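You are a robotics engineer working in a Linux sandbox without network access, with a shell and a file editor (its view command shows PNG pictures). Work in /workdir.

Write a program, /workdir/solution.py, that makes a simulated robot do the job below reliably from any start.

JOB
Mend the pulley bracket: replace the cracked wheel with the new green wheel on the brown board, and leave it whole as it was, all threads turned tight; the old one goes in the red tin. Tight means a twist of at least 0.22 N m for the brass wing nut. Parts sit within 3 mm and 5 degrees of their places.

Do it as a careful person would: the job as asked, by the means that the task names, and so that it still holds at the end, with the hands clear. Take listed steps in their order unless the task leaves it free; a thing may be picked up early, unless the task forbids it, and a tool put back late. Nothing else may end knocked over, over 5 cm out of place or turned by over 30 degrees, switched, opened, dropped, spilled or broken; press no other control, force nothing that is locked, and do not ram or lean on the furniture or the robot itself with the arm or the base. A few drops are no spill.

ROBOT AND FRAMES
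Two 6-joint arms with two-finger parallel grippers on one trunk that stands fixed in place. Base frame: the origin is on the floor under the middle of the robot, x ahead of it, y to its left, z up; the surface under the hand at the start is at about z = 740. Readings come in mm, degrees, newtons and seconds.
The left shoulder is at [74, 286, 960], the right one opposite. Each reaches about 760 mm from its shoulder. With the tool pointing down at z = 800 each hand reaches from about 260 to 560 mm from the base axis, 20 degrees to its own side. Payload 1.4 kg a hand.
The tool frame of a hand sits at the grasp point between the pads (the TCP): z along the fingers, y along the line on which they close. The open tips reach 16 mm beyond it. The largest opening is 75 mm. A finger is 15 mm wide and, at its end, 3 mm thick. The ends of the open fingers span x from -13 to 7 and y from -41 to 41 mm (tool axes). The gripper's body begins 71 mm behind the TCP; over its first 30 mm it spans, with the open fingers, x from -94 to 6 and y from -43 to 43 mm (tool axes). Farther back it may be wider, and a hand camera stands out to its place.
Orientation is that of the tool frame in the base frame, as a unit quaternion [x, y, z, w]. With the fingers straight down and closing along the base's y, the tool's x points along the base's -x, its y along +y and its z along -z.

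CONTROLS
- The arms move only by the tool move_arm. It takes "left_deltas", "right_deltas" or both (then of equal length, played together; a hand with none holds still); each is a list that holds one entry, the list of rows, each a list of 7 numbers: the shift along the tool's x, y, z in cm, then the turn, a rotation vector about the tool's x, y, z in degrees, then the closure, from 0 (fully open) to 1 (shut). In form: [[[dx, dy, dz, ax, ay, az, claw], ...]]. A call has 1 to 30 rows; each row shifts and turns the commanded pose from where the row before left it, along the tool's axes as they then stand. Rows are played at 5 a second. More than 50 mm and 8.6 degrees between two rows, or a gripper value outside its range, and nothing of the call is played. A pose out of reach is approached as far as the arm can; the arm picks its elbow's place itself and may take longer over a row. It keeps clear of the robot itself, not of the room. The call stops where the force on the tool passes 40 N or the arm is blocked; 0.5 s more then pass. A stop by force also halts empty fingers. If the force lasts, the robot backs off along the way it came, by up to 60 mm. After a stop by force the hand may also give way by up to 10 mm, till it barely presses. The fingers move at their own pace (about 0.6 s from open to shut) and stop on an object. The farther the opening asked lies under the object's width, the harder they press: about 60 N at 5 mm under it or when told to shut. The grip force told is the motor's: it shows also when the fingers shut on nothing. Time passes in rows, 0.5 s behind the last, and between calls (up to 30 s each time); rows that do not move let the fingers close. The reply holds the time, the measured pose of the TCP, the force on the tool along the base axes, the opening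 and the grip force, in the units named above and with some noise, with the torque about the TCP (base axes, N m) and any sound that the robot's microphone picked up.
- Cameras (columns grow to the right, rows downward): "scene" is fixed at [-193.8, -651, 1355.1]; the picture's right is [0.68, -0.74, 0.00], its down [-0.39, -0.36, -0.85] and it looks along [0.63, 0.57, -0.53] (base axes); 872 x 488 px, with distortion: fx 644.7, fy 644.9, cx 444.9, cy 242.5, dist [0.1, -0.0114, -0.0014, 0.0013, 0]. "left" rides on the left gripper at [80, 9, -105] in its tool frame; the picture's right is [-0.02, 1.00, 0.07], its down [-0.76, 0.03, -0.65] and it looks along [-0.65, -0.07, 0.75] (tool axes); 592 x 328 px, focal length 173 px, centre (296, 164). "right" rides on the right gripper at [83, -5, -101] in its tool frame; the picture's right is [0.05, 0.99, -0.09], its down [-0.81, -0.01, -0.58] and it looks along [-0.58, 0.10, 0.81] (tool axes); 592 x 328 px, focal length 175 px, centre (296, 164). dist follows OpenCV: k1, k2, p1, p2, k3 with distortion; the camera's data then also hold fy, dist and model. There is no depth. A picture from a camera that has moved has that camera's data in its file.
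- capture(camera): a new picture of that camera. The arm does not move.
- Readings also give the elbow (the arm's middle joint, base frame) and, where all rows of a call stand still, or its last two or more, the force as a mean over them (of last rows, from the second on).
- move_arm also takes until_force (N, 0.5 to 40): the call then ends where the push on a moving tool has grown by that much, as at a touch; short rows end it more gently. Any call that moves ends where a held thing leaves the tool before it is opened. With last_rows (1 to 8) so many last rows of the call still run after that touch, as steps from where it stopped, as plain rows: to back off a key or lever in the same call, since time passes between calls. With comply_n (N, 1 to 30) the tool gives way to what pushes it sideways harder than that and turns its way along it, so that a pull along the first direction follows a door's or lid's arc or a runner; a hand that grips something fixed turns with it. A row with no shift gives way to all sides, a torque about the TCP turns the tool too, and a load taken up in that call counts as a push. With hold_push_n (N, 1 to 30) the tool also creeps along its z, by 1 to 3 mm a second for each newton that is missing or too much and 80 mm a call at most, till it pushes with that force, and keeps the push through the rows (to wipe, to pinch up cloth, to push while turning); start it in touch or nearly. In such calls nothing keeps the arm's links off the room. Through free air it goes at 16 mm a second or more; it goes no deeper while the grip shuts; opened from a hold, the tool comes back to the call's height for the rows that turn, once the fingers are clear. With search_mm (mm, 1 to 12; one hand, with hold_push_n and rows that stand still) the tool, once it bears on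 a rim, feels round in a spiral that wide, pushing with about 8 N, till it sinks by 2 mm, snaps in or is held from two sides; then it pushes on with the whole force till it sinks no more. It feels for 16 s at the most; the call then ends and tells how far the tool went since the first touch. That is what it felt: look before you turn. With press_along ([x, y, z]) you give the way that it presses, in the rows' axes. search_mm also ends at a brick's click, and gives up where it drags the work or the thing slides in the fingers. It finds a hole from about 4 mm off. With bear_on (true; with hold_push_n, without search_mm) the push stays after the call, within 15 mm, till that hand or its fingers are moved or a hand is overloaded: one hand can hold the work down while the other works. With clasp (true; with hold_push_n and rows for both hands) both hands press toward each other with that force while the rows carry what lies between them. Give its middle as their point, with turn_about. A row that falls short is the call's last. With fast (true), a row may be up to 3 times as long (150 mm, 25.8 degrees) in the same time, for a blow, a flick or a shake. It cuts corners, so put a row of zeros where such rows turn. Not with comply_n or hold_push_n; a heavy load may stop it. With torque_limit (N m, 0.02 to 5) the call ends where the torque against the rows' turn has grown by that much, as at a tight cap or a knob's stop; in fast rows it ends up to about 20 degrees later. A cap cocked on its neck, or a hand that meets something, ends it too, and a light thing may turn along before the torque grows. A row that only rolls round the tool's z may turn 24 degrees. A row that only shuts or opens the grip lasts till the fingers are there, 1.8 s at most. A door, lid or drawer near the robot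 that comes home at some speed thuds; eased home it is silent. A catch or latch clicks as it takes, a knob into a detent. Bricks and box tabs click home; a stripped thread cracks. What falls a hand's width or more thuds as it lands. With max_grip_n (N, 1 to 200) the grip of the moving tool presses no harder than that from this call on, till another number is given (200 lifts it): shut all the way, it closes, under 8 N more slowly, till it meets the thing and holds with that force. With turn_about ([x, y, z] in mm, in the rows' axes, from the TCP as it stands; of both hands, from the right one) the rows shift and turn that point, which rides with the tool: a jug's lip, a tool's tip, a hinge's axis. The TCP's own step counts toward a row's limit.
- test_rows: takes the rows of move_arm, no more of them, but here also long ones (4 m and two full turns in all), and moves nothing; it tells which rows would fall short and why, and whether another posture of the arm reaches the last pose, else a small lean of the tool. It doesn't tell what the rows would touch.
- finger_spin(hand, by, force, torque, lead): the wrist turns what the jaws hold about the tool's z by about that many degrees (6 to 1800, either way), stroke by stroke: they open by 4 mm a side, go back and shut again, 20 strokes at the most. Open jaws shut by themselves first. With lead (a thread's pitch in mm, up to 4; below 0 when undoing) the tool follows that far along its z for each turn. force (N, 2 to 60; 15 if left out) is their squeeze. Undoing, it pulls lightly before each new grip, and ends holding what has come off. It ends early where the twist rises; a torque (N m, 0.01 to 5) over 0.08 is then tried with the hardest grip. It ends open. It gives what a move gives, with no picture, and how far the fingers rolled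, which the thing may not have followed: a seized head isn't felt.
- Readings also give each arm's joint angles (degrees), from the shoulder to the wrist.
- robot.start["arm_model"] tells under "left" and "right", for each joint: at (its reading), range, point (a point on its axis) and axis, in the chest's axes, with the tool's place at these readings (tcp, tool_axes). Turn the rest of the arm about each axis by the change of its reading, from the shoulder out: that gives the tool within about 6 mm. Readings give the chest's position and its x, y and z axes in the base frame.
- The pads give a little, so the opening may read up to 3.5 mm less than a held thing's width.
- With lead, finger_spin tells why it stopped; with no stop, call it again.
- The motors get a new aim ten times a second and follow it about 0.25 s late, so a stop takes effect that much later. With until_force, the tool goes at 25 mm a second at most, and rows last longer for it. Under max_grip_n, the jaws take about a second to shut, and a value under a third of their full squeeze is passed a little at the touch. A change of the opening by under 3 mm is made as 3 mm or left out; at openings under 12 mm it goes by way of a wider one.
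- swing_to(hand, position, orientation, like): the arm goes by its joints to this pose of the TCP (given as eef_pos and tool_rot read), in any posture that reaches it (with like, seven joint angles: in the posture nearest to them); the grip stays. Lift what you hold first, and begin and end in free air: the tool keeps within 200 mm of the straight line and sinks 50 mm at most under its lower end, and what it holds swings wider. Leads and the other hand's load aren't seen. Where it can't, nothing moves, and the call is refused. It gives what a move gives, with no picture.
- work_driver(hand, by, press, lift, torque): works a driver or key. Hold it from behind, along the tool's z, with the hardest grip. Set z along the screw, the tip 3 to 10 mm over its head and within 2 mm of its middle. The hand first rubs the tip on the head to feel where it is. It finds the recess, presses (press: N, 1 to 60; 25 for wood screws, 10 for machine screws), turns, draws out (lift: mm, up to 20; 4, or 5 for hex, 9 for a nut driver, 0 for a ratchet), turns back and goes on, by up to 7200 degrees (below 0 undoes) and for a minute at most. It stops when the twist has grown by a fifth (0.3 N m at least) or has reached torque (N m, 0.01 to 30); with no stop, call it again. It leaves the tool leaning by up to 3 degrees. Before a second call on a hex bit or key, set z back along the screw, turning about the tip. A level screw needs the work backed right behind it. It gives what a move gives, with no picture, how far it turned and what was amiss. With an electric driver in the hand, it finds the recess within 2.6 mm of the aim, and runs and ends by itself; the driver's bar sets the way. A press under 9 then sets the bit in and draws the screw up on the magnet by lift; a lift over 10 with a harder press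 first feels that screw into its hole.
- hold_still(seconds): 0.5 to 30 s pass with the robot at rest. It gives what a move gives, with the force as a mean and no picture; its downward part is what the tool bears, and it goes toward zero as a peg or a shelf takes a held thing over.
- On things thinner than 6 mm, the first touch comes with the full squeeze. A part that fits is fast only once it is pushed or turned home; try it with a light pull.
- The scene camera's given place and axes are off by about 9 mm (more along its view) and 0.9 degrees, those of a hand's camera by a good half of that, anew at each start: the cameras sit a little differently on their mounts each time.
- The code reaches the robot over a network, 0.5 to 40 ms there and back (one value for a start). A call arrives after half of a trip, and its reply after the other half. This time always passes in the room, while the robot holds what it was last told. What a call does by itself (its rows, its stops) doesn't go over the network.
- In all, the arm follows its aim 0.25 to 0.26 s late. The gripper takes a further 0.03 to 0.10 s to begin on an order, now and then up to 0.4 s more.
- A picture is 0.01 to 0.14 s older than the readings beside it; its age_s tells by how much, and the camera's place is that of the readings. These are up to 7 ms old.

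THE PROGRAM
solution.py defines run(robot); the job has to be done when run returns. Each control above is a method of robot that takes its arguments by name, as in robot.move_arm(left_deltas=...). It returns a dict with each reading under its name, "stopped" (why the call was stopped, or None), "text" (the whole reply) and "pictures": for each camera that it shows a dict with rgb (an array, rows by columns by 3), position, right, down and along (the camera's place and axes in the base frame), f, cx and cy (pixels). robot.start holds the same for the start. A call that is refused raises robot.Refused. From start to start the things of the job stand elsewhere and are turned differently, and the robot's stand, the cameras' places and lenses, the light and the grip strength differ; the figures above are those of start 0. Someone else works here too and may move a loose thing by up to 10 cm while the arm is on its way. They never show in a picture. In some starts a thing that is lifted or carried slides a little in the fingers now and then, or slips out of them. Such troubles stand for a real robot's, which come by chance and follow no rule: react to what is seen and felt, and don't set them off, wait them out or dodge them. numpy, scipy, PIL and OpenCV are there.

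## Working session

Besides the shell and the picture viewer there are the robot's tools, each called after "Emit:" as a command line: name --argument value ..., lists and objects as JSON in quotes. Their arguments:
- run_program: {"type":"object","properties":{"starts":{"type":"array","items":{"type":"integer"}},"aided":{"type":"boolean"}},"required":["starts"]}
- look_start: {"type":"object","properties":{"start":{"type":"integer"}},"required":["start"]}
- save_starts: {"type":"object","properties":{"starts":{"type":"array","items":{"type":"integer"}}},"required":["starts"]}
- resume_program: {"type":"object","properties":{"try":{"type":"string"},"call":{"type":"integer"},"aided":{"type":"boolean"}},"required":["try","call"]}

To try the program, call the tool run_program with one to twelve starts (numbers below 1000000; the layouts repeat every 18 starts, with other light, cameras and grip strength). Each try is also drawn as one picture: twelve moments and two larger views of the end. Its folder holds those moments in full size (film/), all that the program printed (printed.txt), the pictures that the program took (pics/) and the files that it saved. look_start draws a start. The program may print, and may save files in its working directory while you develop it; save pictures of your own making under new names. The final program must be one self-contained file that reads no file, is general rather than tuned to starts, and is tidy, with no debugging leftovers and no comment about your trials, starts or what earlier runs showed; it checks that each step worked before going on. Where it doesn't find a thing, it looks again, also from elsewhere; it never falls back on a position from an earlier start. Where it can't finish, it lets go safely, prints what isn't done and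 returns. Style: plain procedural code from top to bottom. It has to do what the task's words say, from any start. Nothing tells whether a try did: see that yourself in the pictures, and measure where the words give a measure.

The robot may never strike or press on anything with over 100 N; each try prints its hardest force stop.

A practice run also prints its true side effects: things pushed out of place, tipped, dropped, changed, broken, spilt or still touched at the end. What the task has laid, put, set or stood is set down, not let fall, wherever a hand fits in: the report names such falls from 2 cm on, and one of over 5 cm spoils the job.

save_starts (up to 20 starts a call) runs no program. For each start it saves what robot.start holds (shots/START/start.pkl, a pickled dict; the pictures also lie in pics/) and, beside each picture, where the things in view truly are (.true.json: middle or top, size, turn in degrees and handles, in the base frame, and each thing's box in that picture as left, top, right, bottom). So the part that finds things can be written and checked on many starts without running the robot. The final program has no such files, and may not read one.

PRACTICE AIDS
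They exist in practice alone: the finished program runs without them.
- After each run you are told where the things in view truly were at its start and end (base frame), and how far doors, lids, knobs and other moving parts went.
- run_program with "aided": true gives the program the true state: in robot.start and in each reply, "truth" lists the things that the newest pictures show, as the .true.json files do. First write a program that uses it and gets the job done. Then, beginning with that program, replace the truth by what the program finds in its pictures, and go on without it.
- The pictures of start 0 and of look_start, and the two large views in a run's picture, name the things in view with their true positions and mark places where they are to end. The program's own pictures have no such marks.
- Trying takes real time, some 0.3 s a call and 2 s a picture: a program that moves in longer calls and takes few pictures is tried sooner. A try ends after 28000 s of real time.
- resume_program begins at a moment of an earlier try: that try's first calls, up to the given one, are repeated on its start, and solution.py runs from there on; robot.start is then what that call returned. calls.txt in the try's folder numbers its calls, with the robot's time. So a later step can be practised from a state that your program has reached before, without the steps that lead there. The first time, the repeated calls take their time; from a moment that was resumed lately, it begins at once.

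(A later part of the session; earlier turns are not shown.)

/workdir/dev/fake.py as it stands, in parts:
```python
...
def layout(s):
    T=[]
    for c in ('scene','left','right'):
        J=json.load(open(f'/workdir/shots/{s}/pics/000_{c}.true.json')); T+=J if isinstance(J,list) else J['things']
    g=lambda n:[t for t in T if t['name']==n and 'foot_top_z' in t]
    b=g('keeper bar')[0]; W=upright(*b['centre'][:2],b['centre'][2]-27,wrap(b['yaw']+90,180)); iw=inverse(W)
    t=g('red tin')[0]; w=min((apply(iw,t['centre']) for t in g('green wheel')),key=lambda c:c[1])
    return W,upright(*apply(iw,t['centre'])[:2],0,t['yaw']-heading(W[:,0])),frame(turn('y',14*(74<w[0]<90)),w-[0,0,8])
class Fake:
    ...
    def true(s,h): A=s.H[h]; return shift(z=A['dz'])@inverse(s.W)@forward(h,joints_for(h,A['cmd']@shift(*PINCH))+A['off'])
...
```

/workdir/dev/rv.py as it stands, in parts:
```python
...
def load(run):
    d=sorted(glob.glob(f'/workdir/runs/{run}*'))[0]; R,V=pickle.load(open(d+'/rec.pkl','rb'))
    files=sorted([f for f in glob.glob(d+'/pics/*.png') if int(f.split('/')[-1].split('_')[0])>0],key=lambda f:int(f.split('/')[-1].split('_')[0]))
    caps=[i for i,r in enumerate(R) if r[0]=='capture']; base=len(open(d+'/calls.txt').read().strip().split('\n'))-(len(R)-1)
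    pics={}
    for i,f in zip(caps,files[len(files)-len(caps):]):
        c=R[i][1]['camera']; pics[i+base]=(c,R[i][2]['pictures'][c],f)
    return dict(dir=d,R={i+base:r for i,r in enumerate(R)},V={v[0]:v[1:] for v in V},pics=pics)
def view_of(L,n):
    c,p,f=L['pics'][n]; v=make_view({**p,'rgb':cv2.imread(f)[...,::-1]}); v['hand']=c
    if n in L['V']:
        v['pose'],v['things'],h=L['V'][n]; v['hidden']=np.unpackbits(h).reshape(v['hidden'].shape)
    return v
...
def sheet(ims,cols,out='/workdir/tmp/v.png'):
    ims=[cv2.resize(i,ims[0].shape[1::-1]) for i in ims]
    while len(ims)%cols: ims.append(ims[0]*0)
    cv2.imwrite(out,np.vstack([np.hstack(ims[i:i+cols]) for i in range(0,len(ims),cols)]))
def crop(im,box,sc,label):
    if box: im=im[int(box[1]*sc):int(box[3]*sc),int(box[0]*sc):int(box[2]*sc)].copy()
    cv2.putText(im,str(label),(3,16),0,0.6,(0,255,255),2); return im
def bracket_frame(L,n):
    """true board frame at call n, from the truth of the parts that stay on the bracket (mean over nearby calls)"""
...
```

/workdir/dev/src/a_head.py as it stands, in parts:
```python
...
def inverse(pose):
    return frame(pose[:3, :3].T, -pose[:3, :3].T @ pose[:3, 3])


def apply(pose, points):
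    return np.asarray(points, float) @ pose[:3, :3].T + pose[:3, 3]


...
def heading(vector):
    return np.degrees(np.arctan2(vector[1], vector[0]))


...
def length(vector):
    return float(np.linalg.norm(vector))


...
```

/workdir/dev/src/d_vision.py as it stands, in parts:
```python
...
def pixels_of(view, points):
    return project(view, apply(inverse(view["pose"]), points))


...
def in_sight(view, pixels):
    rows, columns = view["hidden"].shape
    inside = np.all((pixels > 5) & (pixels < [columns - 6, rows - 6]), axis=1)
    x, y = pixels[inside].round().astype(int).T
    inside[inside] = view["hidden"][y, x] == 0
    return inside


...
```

```bash
cd /workdir && cat dev/rv.py dev/tr.py && python3 dev/tr.py 019_start48 44 48 cap- | cut -c1-200; python3 - <<'E'
import pickle,numpy as np
REC,V=pickle.load(open('/workdir/runs/019_start48/rec.pkl','rb'))
n,kw,r=REC[46]
print(np.array(kw['right_deltas'][0]).round(2)); print(r['text'][:900]); print(REC[45][2]['time_s'])
E
cat runs/019_start48/printed.txt | head -20; ls runs/019_start48
```

```text
"""helpers to load recorded runs.  CLI: rv.py RUN scale cols box|- n1 n2 ... (call numbers; overlay unless n has 'r' suffix)"""
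import sys,glob,pickle; sys.path.insert(0,'/workdir')
import solution as S
from solution import *
def load(run):
    d=sorted(glob.glob(f'/workdir/runs/{run}*'))[0]; R,V=pickle.load(open(d+'/rec.pkl','rb'))
    files=sorted([f for f in glob.glob(d+'/pics/*.png') if int(f.split('/')[-1].split('_')[0])>0],key=lambda f:int(f.split('/')[-1].split('_')[0]))
    caps=[i for i,r in enumerate(R) if r[0]=='capture']; base=len(open(d+'/calls.txt').read().strip().split('\n'))-(len(R)-1)
    pics={}
    for i,f in zip(caps,files[len(files)-len(caps):]):
        c=R[i][1]['camera']; pics[i+base]=(c,R[i][2]['pictures'][c],f)
    return dict(dir=d,R={i+base:r for i,r in enumerate(R)},V={v[0]:v[1:] for v in V},pics=pics)
def view_of(L,n):
    c,p,f=L['pics'][n]; v=make_view({**p,'rgb':cv2.imread(f)[...,::-1]}); v['hand']=c
    if n in L['V']:
        v['pose'],v['things'],h=L['V'][n]; v['hidden']=np.unpackbits(h).reshape(v['hidden'].shape)
    return v
def overlay(v,things,sc):
    im=cv2.resize(v['rgb'][...,::-1].astype('u1'),None,fx=sc,fy=sc,interpolation=cv2.INTER_CUBIC)
    if things:
        P,_,_=outline_points(v,[(k,inverse(v['pose'])@p) for k,p in things])
        for u in project(v,P): cv2.circle(im,tuple(np.round((u+.5)*sc-.5).astype(int).tolist()),1,(255,0,0),-1)
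    return im
def sheet(ims,cols,out='/workdir/tmp/v.png'):
    ims=[cv2.resize(i,ims[0].shape[1::-1]) for i in ims]
    while len(ims)%cols: ims.append(ims[0]*0)
    cv2.imwrite(out,np.vstack([np.hstack(ims[i:i+cols]) for i in range(0,len(ims),cols)]))
def crop(im,box,sc,label):
    if box: im=im[int(box[1]*sc):int(box[3]*sc),int(box[0]*sc):int(box[2]*sc)].copy()
    cv2.putText(im,str(label),(3,16),0,0.6,(0,255,255),2); return im
def bracket_frame(L,n):
    """true board frame at call n, from the truth of the parts that stay on the bracket (mean over nearby calls)"""
    W0=pickle.loads(list(pickle.load(open(L['dir']+'/marks.pkl','rb')).values())[0])[3] if 'W' not in L else L['W']; L['W']=W0
    A=[];B=[]
    for i in range(max(n-2,min(L['R'])),min(n+3,max(L['R']))):
        for t in L['R'][i][2].get('truth',[]):
            if 'foot_top_z' not in t: continue
            c=apply(inverse(W0),t['centre'])
            if abs(c[0])<6 and t['name'] in('green wheel','washing line bracket','cracked wheel','brass wing nut') and c[2]<50 and abs(c[1])<170 and not('wheel' in t['name'] and c[2]>16):
                y=min((0,-155,155)+AXLES,key=lambda y:abs(y-c[1])); A.append(y); B.append(c[:2]-[0,y])
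    A=np.array(A);B=np.array(B); k=np.polyfit(A,B[:,0],1) if np.ptp(A)>100 else (0,B[:,0].mean())
    return W0@upright(k[1],B[:,1].mean(),0,-np.degrees(k[0])*0.5)
def true_parts(L,n,name):
    W=bracket_frame(L,n)
    return [(apply(inverse(W),t['centre']),wrap(t['yaw']+90-heading(W[:,0])),t['tilt']) for t in L['R'][n][2].get('truth',[]) if name in t['name'] and 'foot_top_z' in t]
if __name__=='__main__':
    L=load(sys.argv[1]); sc=float(sys.argv[2]); box=None if sys.argv[4]=='-' else list(map(int,sys.argv[4].split(','))); ims=[]
    for a in sys.argv[5:]:
        v=view_of(L,int(a.rstrip('r'))); ims.append(crop(overlay(v,None if a[-1]=='r' else v.get('things'),sc),box,sc,a))
    sheet(ims,int(sys.argv[3]))
"""tr.py RUN a b name... : per call truth (board frame at start) of named things + hand readings"""
import sys,pickle; sys.path.insert(0,'/workdir'); sys.path.insert(0,'/workdir/dev')
from rv import *
L=load(sys.argv[1]); M=pickle.load(open(L['dir']+'/marks.pkl','rb')); W=pickle.loads(list(M.values())[0])[3]
for i in range(int(sys.argv[2]),int(sys.argv[3])+1):
    n,kw,r=L['R'][i]; s='%d '%i
    if n=='capture': continue
    for h in HANDS:
        if h+'_deltas' in kw: s+='%s%d %s F%s T%.2f op%.0f '%(h[0],len(kw[h+'_deltas'][0]),apply(inverse(W),r[h+'_eef_pos']).round().astype(int),np.round(r[h+'_wrist_force']).astype(int),r[h+'_ft_torque'][2],r[h+'_opening'])
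    for name in sys.argv[4:]:
        sg={'+':1,'-':-1}.get(name[-1],0); name=name.rstrip('+-')
        for t in r.get('truth',[]):
            if name in t['name'] and 'foot_top_z' in t and apply(inverse(W),t['centre'])[1]*sg>=0: s+='| %s y%.0f t%d '%(apply(inverse(W),t['centre']).round().astype(int),wrap(t['yaw']+90-heading(W[:,0])),t['tilt'])
    print(' '.join(s.split()).replace('[ ','['))
44 l11 [0 -7 59] F[1 0 -1] T-0.01 op0 | [0 -155 74] y-0 t0
45 l13 [-78 222 117] F[2 -1 -1] T0.00 op0 | [0 -155 74] y-0 t0
46 r13 [-124 -195 102] F[1 1 1] T0.00 op0 | [-96 -176 7] y61 t89
47 r2 [-124 -195 102] F[0 0 -1] T0.00 op32 | [-97 -176 7] y59 t88
48 l1 [-76 222 118] F[2 -1 1] T0.00 op0 r1 [-124 -195 104] F[-1 -1 -1] T-0.02 op32 | [-97 -176 7] y59 t88
[[-0.14 -0.01 -0.62  0.    0.    0.    1.  ]
 [-0.16 -0.01 -0.74  0.    0.1   0.1   1.  ]
 [-0.05 -0.   -0.25  0.   -0.    0.    1.  ]
 [ 1.35 -0.49 -0.38 -0.6   0.   -2.2   1.  ]
 [ 2.73 -0.86 -0.77 -1.1   0.1  -4.4   1.  ]
 [ 2.8  -0.64 -0.78 -1.2   0.1  -4.3   1.  ]
 [ 2.83 -0.4  -0.79 -1.1   0.1  -4.4   1.  ]
 [ 1.71 -0.1  -0.47 -0.7   0.   -2.7   1.  ]
 [ 0.57 -0.01 -0.16 -0.2   0.   -0.8   1.  ]
 [ 0.41  0.01  1.46  0.    0.   -0.    1.  ]
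 [ 0.82  0.01  2.92  0.   -0.   -0.    1.  ]
 [ 0.49  0.01  1.75  0.   -0.   -0.    1.  ]
 [ 0.17  0.    0.58  0.   -0.   -0.    1.  ]]
time_s: 52.6
left_eef_pos: [414.6, 200.6, 863.6]
left_tool_rot: [0.078, 0.991, 0.004, 0.104]
left_wrist_force: [1.5, -1.1, -0.1]
left_ft_torque: [0.03, -0.02, 0.01]
left_opening: 0.0
left_grip_force: 35.3
left_joint angles: [16.1, 24.1, 0.0, 101.3, 42.9, 92.9, 6.9]
left_elbow: [183.1, 263.7, 1200.9]
right_eef_pos: [347.8, -213.8, 848.4]
right_tool_rot: [-0.14, 0.981, 0.014, 0.132]
right_wrist_force: [1.1, 0.6, 1.2]
right_ft_torque: [-0.07, 0.04, 0.0]
right_opening: 0.0
right_grip_force: 7.1
right_joint angles: [17.0, 9.5, 0.0, 125.0, 30.4, 90.7, 0.6]
right_elbow: [121.1, -282.1, 1220.0]
right joints allow a turn about the tool's z of: [120.0, -120.0]
chest position: [-0.1, -0.0, 960.2]
chest axes: [[1.0, 0.0, 0.0], [0.0, 1.0, 0.0], [0.0, 0.0, 1.0]]
stopped in row 10 (right hand): the held thing left the tool; the commanded pose is now the measured one
50.3
Gave up because the fingers missed the right cap.
Not done: pull the right cap off, pull the left cap off, undo the right nut, undo the left nut, lift the keeper bar off, put the cracked wheel in the tin, fit the new wheel, put the keeper bar back, tighten the right nut, tighten the left nut, push the right cap on, push the left cap on
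calls.txt
film
film.png
log.txt
marks.pkl
pics
printed.txt
rec.pkl
solution.py
```

```bash
cd /workdir && cat tmp/d1.py; python3 tmp/d1.py | cut -c1-200; cat dev/fk; wc -l dev/*.py; cat dev/ed.py
```

```text
import sys; sys.path.insert(0,'/workdir/dev')
from rv import *
for s in (38,39,40,41,44,46,47):
    L=load('018_start%d'%s); n=max(L['R']); W=bracket_frame(L,20); seen={}
    for i in range(n-40,n+1):
        for t in L['R'][i][2].get('truth',[]):
            if 'foot_top_z' in t and t['name'].split()[-1] in('cap','nut','wheel','bar'):
                c=apply(inverse(W),t['centre'])
                if not('wheel' in t['name'] and abs(c[0])<3 and abs(c[2]-14)<2): seen[(t['name'].split()[-1],int(c[1]>0),t['name'][0])]=(c.round().astype(int).tolist(),t['tilt'])
    print(s,' '.join('%s%s t%d'%(k[0],str(v[0]).replace(' ',''),v[1]) for k,v in sorted(seen.items())))
38 bar[-62,9,7] t1 cap[-39,-171,8] t0 cap[-73,241,8] t0 nut[-102,-133,7] t121 nut[-70,165,8] t87 wheel[-16,-142,36] t71 wheel[-8,71,30] t0
39 bar[-21,-3,27] t16 cap[-118,-196,8] t0 cap[-76,180,8] t0 nut[-50,-151,10] t0 nut[-112,172,7] t121 wheel[-60,-130,18] t27
40 bar[-57,-5,4] t0 cap[-105,-186,8] t0 cap[-75,80,7] t90 nut[-88,-140,10] t0 nut[-81,142,10] t0 wheel[-43,-190,14] t14 wheel[-64,171,15] t164
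41 bar[-49,-6,8] t1 cap[-99,-173,8] t90 cap[-65,182,9] t0 nut[-164,-151,6] t165 nut[-81,166,10] t77 wheel[-25,-79,26] t43
44 bar[0,1,27] t0 cap[-121,-264,8] t180 cap[-147,195,7] t86 nut[-44,-116,7] t90 nut[-92,153,10] t180
46 bar[-40,3,8] t16 cap[-74,-166,9] t0 cap[-114,189,8] t88 nut[-81,-141,10] t0 nut[-71,126,7] t121 wheel[65,-96,8] t0
47 bar[-16,-2,33] t90 cap[-98,-189,9] t0 cap[-72,177,9] t0 nut[-59,-110,10] t0 nut[-41,153,13] t29 wheel[-68,-340,8] t0
#!/bin/bash
echo "$@" | tr ' ' '\n' | tr ',' ' ' | xargs -P2 -I{} sh -c 'python3 /workdir/dev/fake.py {} | grep "^[0-9]\|^solution\|Error\|Refused\|FAKE" | tail -5 | cut -c1-200'
   37 dev/base0.py
   51 dev/devkit.py
   23 dev/e1.py
   15 dev/e2.py
   16 dev/e3.py
   26 dev/e4.py
   39 dev/e5.py
   38 dev/e6.py
    7 dev/e7.py
    4 dev/e8.py
    9 dev/ed.py
  126 dev/fake.py
   14 dev/mont.py
   15 dev/mv.py
   36 dev/replay.py
   50 dev/rv.py
   19 dev/sl.py
   16 dev/t1.py
   37 dev/t2.py
   53 dev/t3.py
   34 dev/t4.py
   23 dev/t5.py
    8 dev/t6.py
    8 dev/t7.py
   14 dev/tr.py
  153 dev/vis0.py
    9 dev/x1.py
   42 dev/x2.py
  922 total
import re,glob
def _f(key,rx=False):
    fs=[f for f in sorted(glob.glob('/workdir/dev/src/*.py')) if (re.search(key,open(f).read(),re.M) if rx else key in open(f).read())]; assert len(fs)==1,(key,fs); return fs[0]
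def sub(a,b,f=None):
    f=f or _f(a); s=open(f).read(); assert s.count(a)==1,(f,a,s.count(a)); open(f,'w').write(s.replace(a,b))
def fn(new,name=None):
    name=name or re.search(r'def (\w+)',new).group(1); f=_f(r'^def %s\('%name,True)
    s=open(f).read(); m=re.search(r'^def %s\(.*?(?=^\n\n(?:def |# ---|[A-Z_]+ =)|\Z)'%name,s,re.S|re.M)
    open(f,'w').write(s[:m.start()]+new.strip('\n')+'\n'+s[m.end():] if new.strip() else s[:m.start()]+s[m.end():].lstrip('\n'))
```

```bash
cd /workdir && cat > tmp/c1.py <<'E'
import sys; sys.path.insert(0,'/workdir/dev')
from rv import *
ims=[]
for run,key,sg in (('019_start48','cap',-1),('018_start44','cap',-1),('018_start44','cap',1),('018_start41','cap',1)):
    L=load(run); W=bracket_frame(L,20); c=[]
    for n in sorted(L['pics'])[-18:]:
        for t in L['R'][n][2].get('truth',[]):
            if key in t['name'] and 'foot_top_z' in t and apply(inverse(W),t['centre'])[1]*sg>0:
                v=view_of(L,n); p=apply(inverse(W),t['centre']); u=pixels_of(v,p[None]); d=apply(inverse(v['pose']),p)[2]
                if in_sight(v,u)[0] and d>0: c.append((length(p-v['pose'][:3,3]),n,u[0],v,t))
    c.sort(key=lambda x:x[0]); print(c[0][4])
    for d,n,u,v,t in (c*4)[:4]:
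        im=cv2.getRectSubPix(v['rgb'][...,::-1].astype('u1'),(40,40),tuple(np.round(u).astype(float)+.5)); im=(255*(im/255.)**0.6).astype('u1')
        ims.append(crop(cv2.resize(im,None,fx=6,fy=6,interpolation=cv2.INTER_CUBIC),None,1,'%d t%d d%d'%(n,t['tilt'],d)))
sheet(ims,4)
E
python3 tmp/c1.py
```

```text
{'name': 'thread cap', 'centre': [474.0, -180.0, 810.0], 'size': [15.0, 15.0, 17.0], 'yaw': -93.0, 'tilt': 1, 'foot_top_z': [801.0, 819.0]}
{'name': 'thread cap', 'centre': [351.0, -200.0, 762.0], 'size': [15.0, 15.0, 17.0], 'yaw': 19.0, 'tilt': 180, 'foot_top_z': [754.0, 771.0]}
{'name': 'thread cap', 'centre': [304.0, 257.0, 761.0], 'size': [15.0, 15.0, 17.0], 'yaw': 116.0, 'tilt': 86, 'foot_top_z': [750.0, 772.0]}
{'name': 'thread cap', 'centre': [437.0, 186.0, 761.0], 'size': [15.0, 15.0, 17.0], 'yaw': -96.0, 'tilt': 0, 'foot_top_z': [752.0, 769.0]}
```

View /workdir/tmp/v.png

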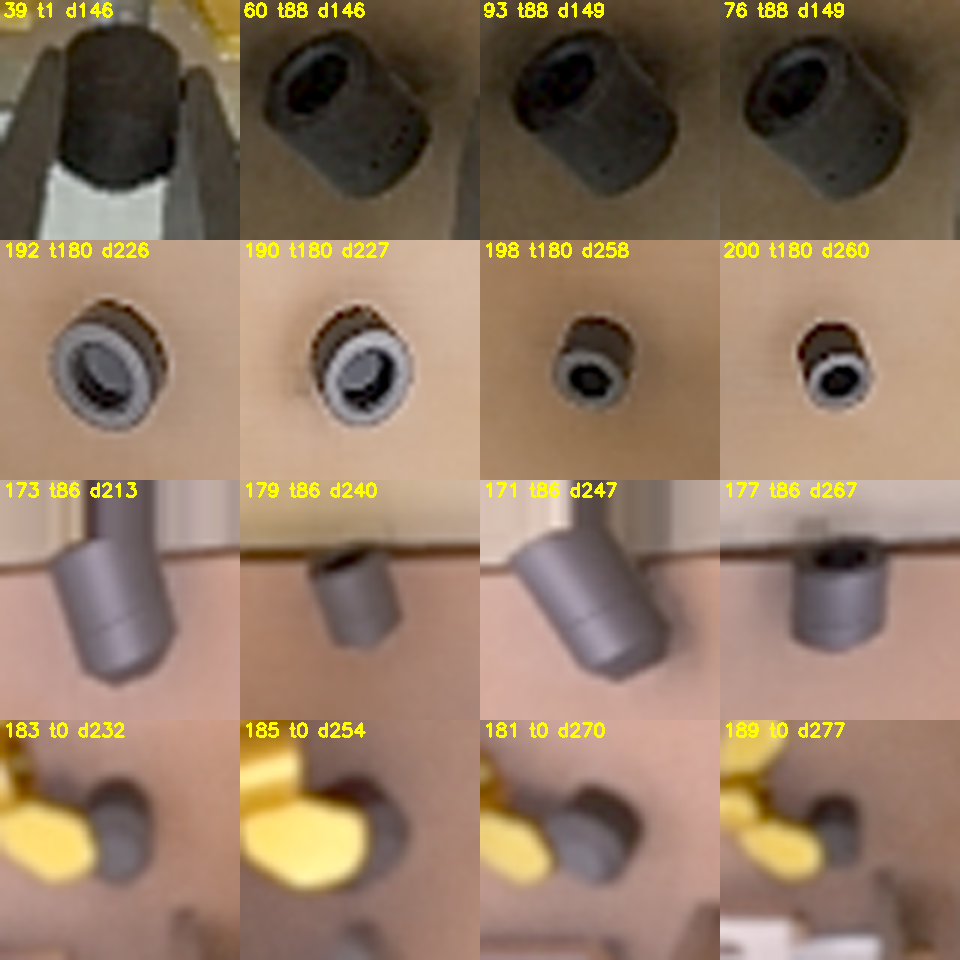

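```bash
cd /workdir && cp -r dev/src dev/src_019 && cat dev/fake.py | cut -c1-260; ls runs/019_start49/film | head -30
```

```text
"""crude offline stand-in: python3 dev/fake.py START [event...]; writes tmp/fake/START/log.txt.  events: drop:NAME:K[:side] move:NAME slide:NAME"""
import sys,os,json,pickle; sys.path.insert(0,'/workdir'); os.environ['OMP_NUM_THREADS']=os.environ['OPENBLAS_NUM_THREADS']='1'
import solution as S
from solution import *
cv2.setNumThreads(1)
COL={'cap':(25,25,28),'nut':(200,140,35),'bar':(200,200,212),'wheel':(50,140,95),'tin':(200,65,60)}
def layout(s):
    T=[]
    for c in ('scene','left','right'):
        J=json.load(open(f'/workdir/shots/{s}/pics/000_{c}.true.json')); T+=J if isinstance(J,list) else J['things']
    g=lambda n:[t for t in T if t['name']==n and 'foot_top_z' in t]
    b=g('keeper bar')[0]; W=upright(*b['centre'][:2],b['centre'][2]-27,wrap(b['yaw']+90,180)); iw=inverse(W)
    t=g('red tin')[0]; w=min((apply(iw,t['centre']) for t in g('green wheel')),key=lambda c:c[1])
    return W,upright(*apply(iw,t['centre'])[:2],0,t['yaw']-heading(W[:,0])),frame(turn('y',14*(74<w[0]<90)),w-[0,0,8])
class Fake:
    class Refused(Exception): pass
    def __init__(s,n,events):
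        s.rng=np.random.default_rng(n); s.s0=pickle.load(open(f'/workdir/shots/{n%18}/start.pkl','rb')); s.W,tin,new=layout(n%18); s.t=0; s.ev=[e.split(':') for e in events]; s.warn=set()
        s.P={'bar':['bar',shift(0,0,BAR_SEAT)],'tin':['tin',tin],'new':['wheel',new]}
        for y in AXLES: s.P['old' if y==-33 else 'w%d'%y]=['wheel',shift(0,y,6)]
        s.H={}; s.thread={}; s.stuck={}
        for h in HANDS:
            s.P[h+'cap']=['cap',shift(0,SIDE[h]*155,CAP_SEAT)]; s.P[h+'nut']=['nut',shift(0,SIDE[h]*155,NUT_SEAT)]; s.thread[h]=0.; s.stuck[h+'cap']=True
            T=frame(Rotation.from_quat(s.s0[h+'_tool_rot']).as_matrix(),s.s0[h+'_eef_pos'])
            s.H[h]=dict(cmd=T,dz=0,op=75.,load=None,tq=0,off=np.r_[0,0,0,s.rng.uniform(-3.5,3.5,3)],mount=inverse(T@shift(*PINCH))@camera_pose(s.s0['pictures'][h]))
        s.start=s.reply()
    def true(s,h): A=s.H[h]; return shift(z=A['dz'])@inverse(s.W)@forward(h,joints_for(h,A['cmd']@shift(*PINCH))+A['off'])
    def say(s,*a):
        if a[:2] not in s.warn: s.warn.add(a[:2]); S.note('!!FAKE',*a)
    def reply(s,stop=None):
        r={'stopped':stop,'text':'heard: snap' if s.__dict__.pop('snap',0) else 'time_s','time_s':s.t,'pictures':{}}
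        for h,A in s.H.items():
            r.update({h+'_eef_pos':(A['cmd'][:3,3]+[0,0,A['dz']]).round(1),h+'_tool_rot':Rotation.from_matrix(A['cmd'][:3,:3]).as_quat().round(3),h+'_opening':A['op'],h+'_wrist_force':[0,0,round(3.2*A['dz']+s.rng.normal(0,.5),1)],h+'_ft_torque':[0,0,round(A['t
        nm=lambda n,k:{'old':'cracked wheel'}.get(n,{'wheel':'green wheel','cap':'thread cap','nut':'brass wing nut','bar':'keeper bar','tin':'red tin'}[k])
        r['truth']=[dict(name=nm(n,k),centre=apply(s.W@p,[0,0,{'cap':8.5,'nut':10,'bar':4,'wheel':8,'tin':15}[k]]),yaw=heading((s.W@p)[:,0])-90*(k!='tin'),tilt=tilt(p),foot_top_z=0) for n,(k,p) in s.P.items()]
        return r
    def support(s,n,k,p):
        x,y=p[:2,3]; on=abs(x)<3
        if k=='wheel': return 6 if on and abs(y)<110 else 4 if length(p[:2,3]-s.P['tin'][1][:2,3])<25 else floor_at(p[:3,3])
        return {'bar':BAR_SEAT,'nut':THREAD_TOP,'cap':CAP_SEAT}[k] if on else 0
    def row(s,h,row):
        A=s.H[h]; before=s.true(h); A['cmd']=A['cmd']@frame(turn_by(row[3:6]),np.array(row[:3])*10); A['dz']=0; T=s.true(h); want=75*(1-row[6])
        q=joints_for(h,A['cmd']@shift(*PINCH))
        for j in range(6):
            if not (16 if j==2 else JOINT_LOW[j]-1)<q[j]<JOINT_HIGH[j]+1: s.say('reach '+h,j,q.round(0),T[:3,3].round(0))
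        if A['load'] and want>A['op']: A['load']=None
        if not A['load']:
            for n,(k,p) in s.P.items():
                d=apply(inverse(p),T[:3,3])
                if k!='tin' and want<GRASPS[k][1]<A['op'] and abs(d[0])<6 and abs(d[1])<(170 if k=='bar' else 6) and 0<d[2]<16: A.update(load=n,grip=inverse(T)@p,op=GRASPS[k][1]-1)
        nut=s.P[h+'nut']; onstud=length(nut[1][:2,3]-[0,SIDE[h]*155])<3 and nut[1][2,3]<40; da=0
        if not A['load']:
            A['op']=want; A['tq']=0
            if abs(T[0,3])<45 and want<5 and abs(T[1,3])<140 and s.P['bar'][1][2,3]>20: A['dz']=max(0,40.5-T[2,3])
            if onstud and length(T[:2,3]-nut[1][:2,3])<6 and T[2,3]<nut[1][2,3]+26:
                o=wrap(heading(T[:,1])-heading(nut[1][:,0]),180); o0=wrap(heading(before[:,1])-heading(nut[1][:,0]),180)
                if before[2,3]>=nut[1][2,3]+26 and abs(o)>50: s.say('fork on wing',int(s.t),o)
                da=o-np.clip(o,-55,45)
        else:
            n=A['load']; k,p=s.P[n]; new=T@A['grip']
            if k=='nut' and onstud and s.thread[h]<2160:
                A['dz']=p[2,3]-new[2,3]; da=wrap(heading(T[:,1])-heading(before[:,1]))
            else:
                A['dz']=max(0,s.support(n,k,new)-new[2,3])
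                if s.stuck.get(n):
                    A['dz']=CAP_SEAT-new[2,3]
                    if A['dz']<-6: s.stuck[n]=False; A['dz']=0
                elif k=='cap' and new[2,3]>40 and A['dz']>4: s.stuck[n]=True; s.snap=1
                s.P[n][1]=s.true(h)@A['grip']
                for e in list(s.ev):
                    if e[1]==n and e[0] in('drop','slide') and length(T[:2,3]-before[:2,3])>5:
                        e[2]=int(e[2])-1
                        if e[2]<=0:
                            s.ev.remove(e); s.say(e[0],n)
                            if e[0]=='slide': A['grip']=shift(1.5,0,2.5)@A['grip']; break
                            for B in s.H.values():
                                if B['load']==n: B['load']=None; B['op']=0
                            s.P[n][1]=upright(min(new[0,3],-60),new[1,3]+10,0,s.rng.uniform(-1,1)*(5 if k=='bar' else 180))
                            if len(e)>3: s.P[n][1]=s.P[n][1]@frame(turn('y',float(e[3])),(0,0,float(e[4])))
                            return 'the held thing left the tool'
        if da:
            s.thread[h]=min(s.thread[h]+da,2160); A['tq']=max(-s.thread[h],0)*.03
            if s.thread[h]<-8 and not A['load']: s.say('fork hit seat',h); da+=-8-s.thread[h]; s.thread[h]=-8
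            nut[1]=upright(0,SIDE[h]*155,NUT_SEAT+s.thread[h]/288,heading(nut[1][:,0])+da)
        for e in list(s.ev):
            if e[0]=='move' and length(T[:3,3]-s.P[e[1]][1][:3,3])<70: s.ev.remove(e); s.P[e[1]][1]=shift(float(e[2]),float(e[3]))@s.P[e[1]][1]; s.P[e[1]][1][2,3]=floor_at(s.P[e[1]][1][:3,3]); s.say('moved',e[1])
    def move_arm(s,fast=False,torque_limit=None,**kw):
        D={h:kw[h+'_deltas'][0] for h in HANDS if h+'_deltas' in kw}; n=len(list(D.values())[0]); assert all(len(d)==n for d in D.values()) and 0<n<=30
        for d in D.values():
            for r in d:
                if length(r[:3])>5*(1+2*fast) or length(r[3:6])>8.6*(1+2*fast) or not 0<=r[6]<=1: raise s.Refused('row '+str(r))
        s.t+=.5
        for i in range(n):
            s.t+=.2
            for h,d in D.items():
                stop=s.row(h,d[i])
                if stop or torque_limit and s.H[h]['tq']>torque_limit: return s.reply(stop or 'torque')
        return s.reply()
    def hold_still(s,seconds): s.t+=seconds; return s.reply()
    def capture(s,camera):
        A=s.H[camera]; p0=s.s0['pictures'][camera]; C=inverse(s.true(camera)@A['mount']); K=2; v={'f':p0['f']*K,'centre':np.array([296,164])*K-.5}
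        B=[(b,C,(165,115,85) if i==0 else (215,160,115) if b['corners'][:,2].max()==5.7 else (160,165,175)) for i,b in enumerate(SHAPES['bracket'])]
        B+=[(b,C@p@shift(z=.02*(i>0)),(225,205,180) if n=='old' and not i else (60,60,60) if i and k!='nut' else COL[k]) for n,(k,p) in s.P.items() for i,b in enumerate(SHAPES[k])]
        B+=[(solid((np.vstack([FINGER,[7.5,0,-45]])+[0,A['op']/2,0])*[1,q,1]-PINCH,False),inverse(A['mount']),(35,35,35)) for q in (-1,1)][:0]
        im=np.full((328*K,592*K,3),(185,160,135),'u1'); Z=np.zeros(im.shape[:2],'f4')
        for b,T,col in B:
            eye=np.r_[inverse(T)[:3,3],1]
            for pl in b['planes'][b['planes']@eye>0]:
                Q=apply(T,b['corners'][np.abs(b['corners']@pl[:3]+pl[3])<5e-3]); f,k=Q[Q[:,2]>10],Q[Q[:,2]<=10]
                if len(f)==0 or len(Q)<3: continue
                Q=np.vstack([f]+[a+(c-a)*(10-a[2])/(c[2]-a[2]) for a in f for c in k]); u=project(v,Q)
                x0,y0=np.maximum(u.min(0).astype(int),0); x1,y1=np.minimum(u.max(0).astype(int)+2,[592*K,328*K])
                if x1<=x0 or y1<=y0: continue
                xs,ys=np.arange(x0,x1,dtype='f4')[None],np.arange(y0,y1,dtype='f4')[:,None]; H=cv2.convexHull(u.astype('f4'))[:,0]; m=np.ones((y1-y0,x1-x0),bool)
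                if len(H)<3: continue
                for a,c in zip(H,np.roll(H,-1,0)): m&=(c[0]-a[0])*(ys-a[1])>=(c[1]-a[1])*(xs-a[0])
                n=T[:3,:3]@pl[:3]; w=(n[0]*(xs-v['centre'][0])/v['f']+n[1]*(ys-v['centre'][1])/v['f']+n[2])/(n@Q[0])*(.7 if col==COL['tin'] else 1)*(.5 if b is SHAPES['bracket'][0] else 1)
                m&=w>Z[y0:y1,x0:x1]; Z[y0:y1,x0:x1][m]=w[m]; im[y0:y1,x0:x1][m]=np.array(col)*(.72+.28*abs((inverse(C)[:3,:3]@n)[2]))
        for q in (-1,1): cv2.fillPoly(im,[(project(v,apply(inverse(A['mount']),(np.vstack([FINGER,[-60,20,-70],[-60,0,-70]])+[0,A['op']/2,0])*[1,q,1]-PINCH))*16).astype('i4')],(35,35,35),shift=4)
        im=cv2.GaussianBlur(cv2.resize(im,(592,328),interpolation=cv2.INTER_AREA),(0,0),.5); cv2.imwrite('last.png',im[...,::-1])
        G=shift(z=A['dz'])@A['cmd']@shift(*PINCH)@A['mount']
        return {'text':'taken','pictures':{camera:dict(rgb=im,position=G[:3,3],right=G[:3,0],down=G[:3,1],along=G[:3,2],f=p0['f'],cx=296,cy=164)}}
if __name__=='__main__':
    n=int(sys.argv[1]); d=f'/workdir/tmp/fake/{n}'; os.makedirs(d,exist_ok=True); os.chdir(d); F=Fake(n,sys.argv[2:]); S.run(F)
    L=open('log.txt').read().split('\n')
    print(n,'t %.0f'%F.t,[l for l in L if '] =====' in l][-1],'thread',[int(t) for t in F.thread.values()],'caps',list(F.stuck.values()),*['\n   '+l[:150] for l in L if '!!' in l])
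00_0s.png
01_27s.png
02_60s.png
03_83s.png
04_124s.png
05_162s.png
06_234s.png
07_294s.png
08_403s.png
09_507s.png
10_665s.png
11_714s.png
```

```bash
cd /workdir && python3 - <<'E'
import cv2,numpy as np
ims=[cv2.imread('runs/019_start49/film/'+f) for f in ('02_60s.png','03_83s.png')]
print(ims[0].shape)
cv2.imwrite('tmp/v.png',np.hstack([cv2.resize(i[60:380,250:600],None,fx=2,fy=2,interpolation=cv2.INTER_CUBIC) for i in ims]))
E
```

```text
(400, 640, 3)
```

View /workdir/tmp/v.png

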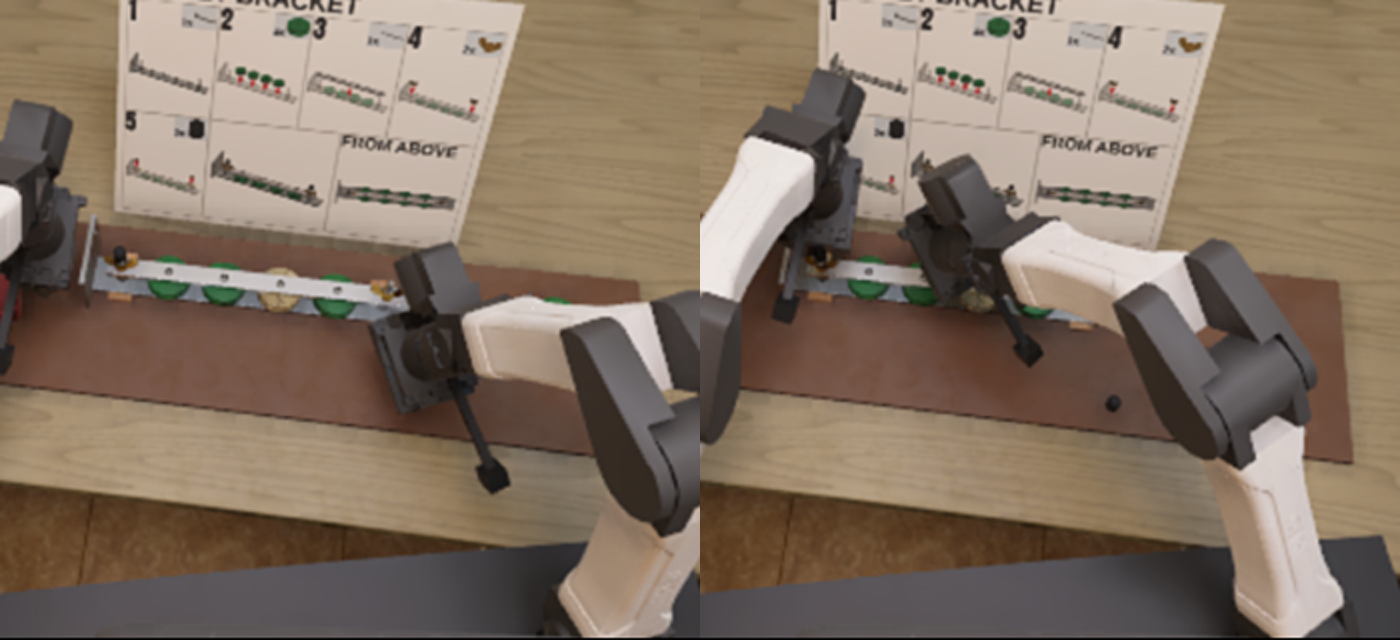

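```bash
cd /workdir && cat > tmp/c2.py <<'E'
import sys; sys.path.insert(0,'/workdir/dev')
from fake import *
for s in range(18):
    W,tin,new=layout(s); J=json.load(open(f'/workdir/shots/{s}/pics/000_scene.true.json')); J=J if isinstance(J,list) else J['things']
    o=[]
    for t in J:
        if 'centre' in t and t['name'].split()[-1] not in('cap','nut','wheel','bar','bracket','tin','board'):
            o.append('%s%s%s'%(t['name'][:14],apply(inverse(W),t['centre']).round().astype(int).tolist(),(np.array(t['size']).astype(int).tolist(),t.get('tilt')) if s==0 else ''))
    print(s,W[:2,3].round(),int(heading(W[:,0])),'tin',tin[:2,3].round(),'new',new[:2,3].round(),' '.join(o).replace(', ',','))
E
python3 tmp/c2.py | cut -c1-330
```

```text
0 [ 487. -165.] -6 tin [-40. 347.] new [  44. -270.] 
1 [ 510. -152.] -9 tin [-42. 350.] new [  51. -353.] pulley bracket[209,52,124]
2 [535. -22.] -2 tin [-32. 356.] new [ -48. -301.] hall door[-503,-763,251]
3 [505.  13.] -2 tin [-47. 333.] new [-113. -297.] 
4 [536. -40.] 0 tin [-34. 358.] new [ -63. -263.] hall door[-505,-760,251]
5 [520.  12.] 6 tin [-34. 335.] new [ -25. -290.] hall door leve[-223,-758,272] hall door[-512,-757,250]
6 [443. 169.] 13 tin [-24. 369.] new [  80. -274.] hall door leve[-224,-757,272] hall door[-513,-755,250]
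7 [465. -47.] -2 tin [-18. 361.] new [  42. -379.] hall door[-511,-757,251]
8 [460.  69.] 3 tin [-45. 330.] new [   1. -345.] pulley bracket[206,13,124] hall door[-514,-755,251]
9 [463.  55.] 0 tin [-37. 348.] new [  75. -271.] pulley bracket[192,28,124] hall door[-512,-756,251]
10 [476.  78.] 13 tin [-40. 347.] new [ -15. -353.] hall door leve[-216,-760,272] hall door[-505,-761,250]
11 [462. -91.] -13 tin [ -3. 335.] new [ -66. -341.] pulley bracket[194,36,124]
12 [482. -25.] -3 tin [-47. 333.] new [ -28. -331.] pulley bracket[193,-28,124]
13 [498. -71.] -12 tin [-28. 322.] new [   1. -350.] 
14 [473. -32.] -9 tin [-21. 359.] new [ 105. -323.] pulley bracket[202,41,124]
15 [463.   3.] 5 tin [-25. 316.] new [   6. -335.] hall door[-512,-756,250]
16 [ 510. -113.] 1 tin [-17. 350.] new [ 120. -281.] hall door[-504,-761,251]
17 [504.  26.] 9 tin [-21. 352.] new [ -11. -320.] pulley bracket[184,22,124]
```

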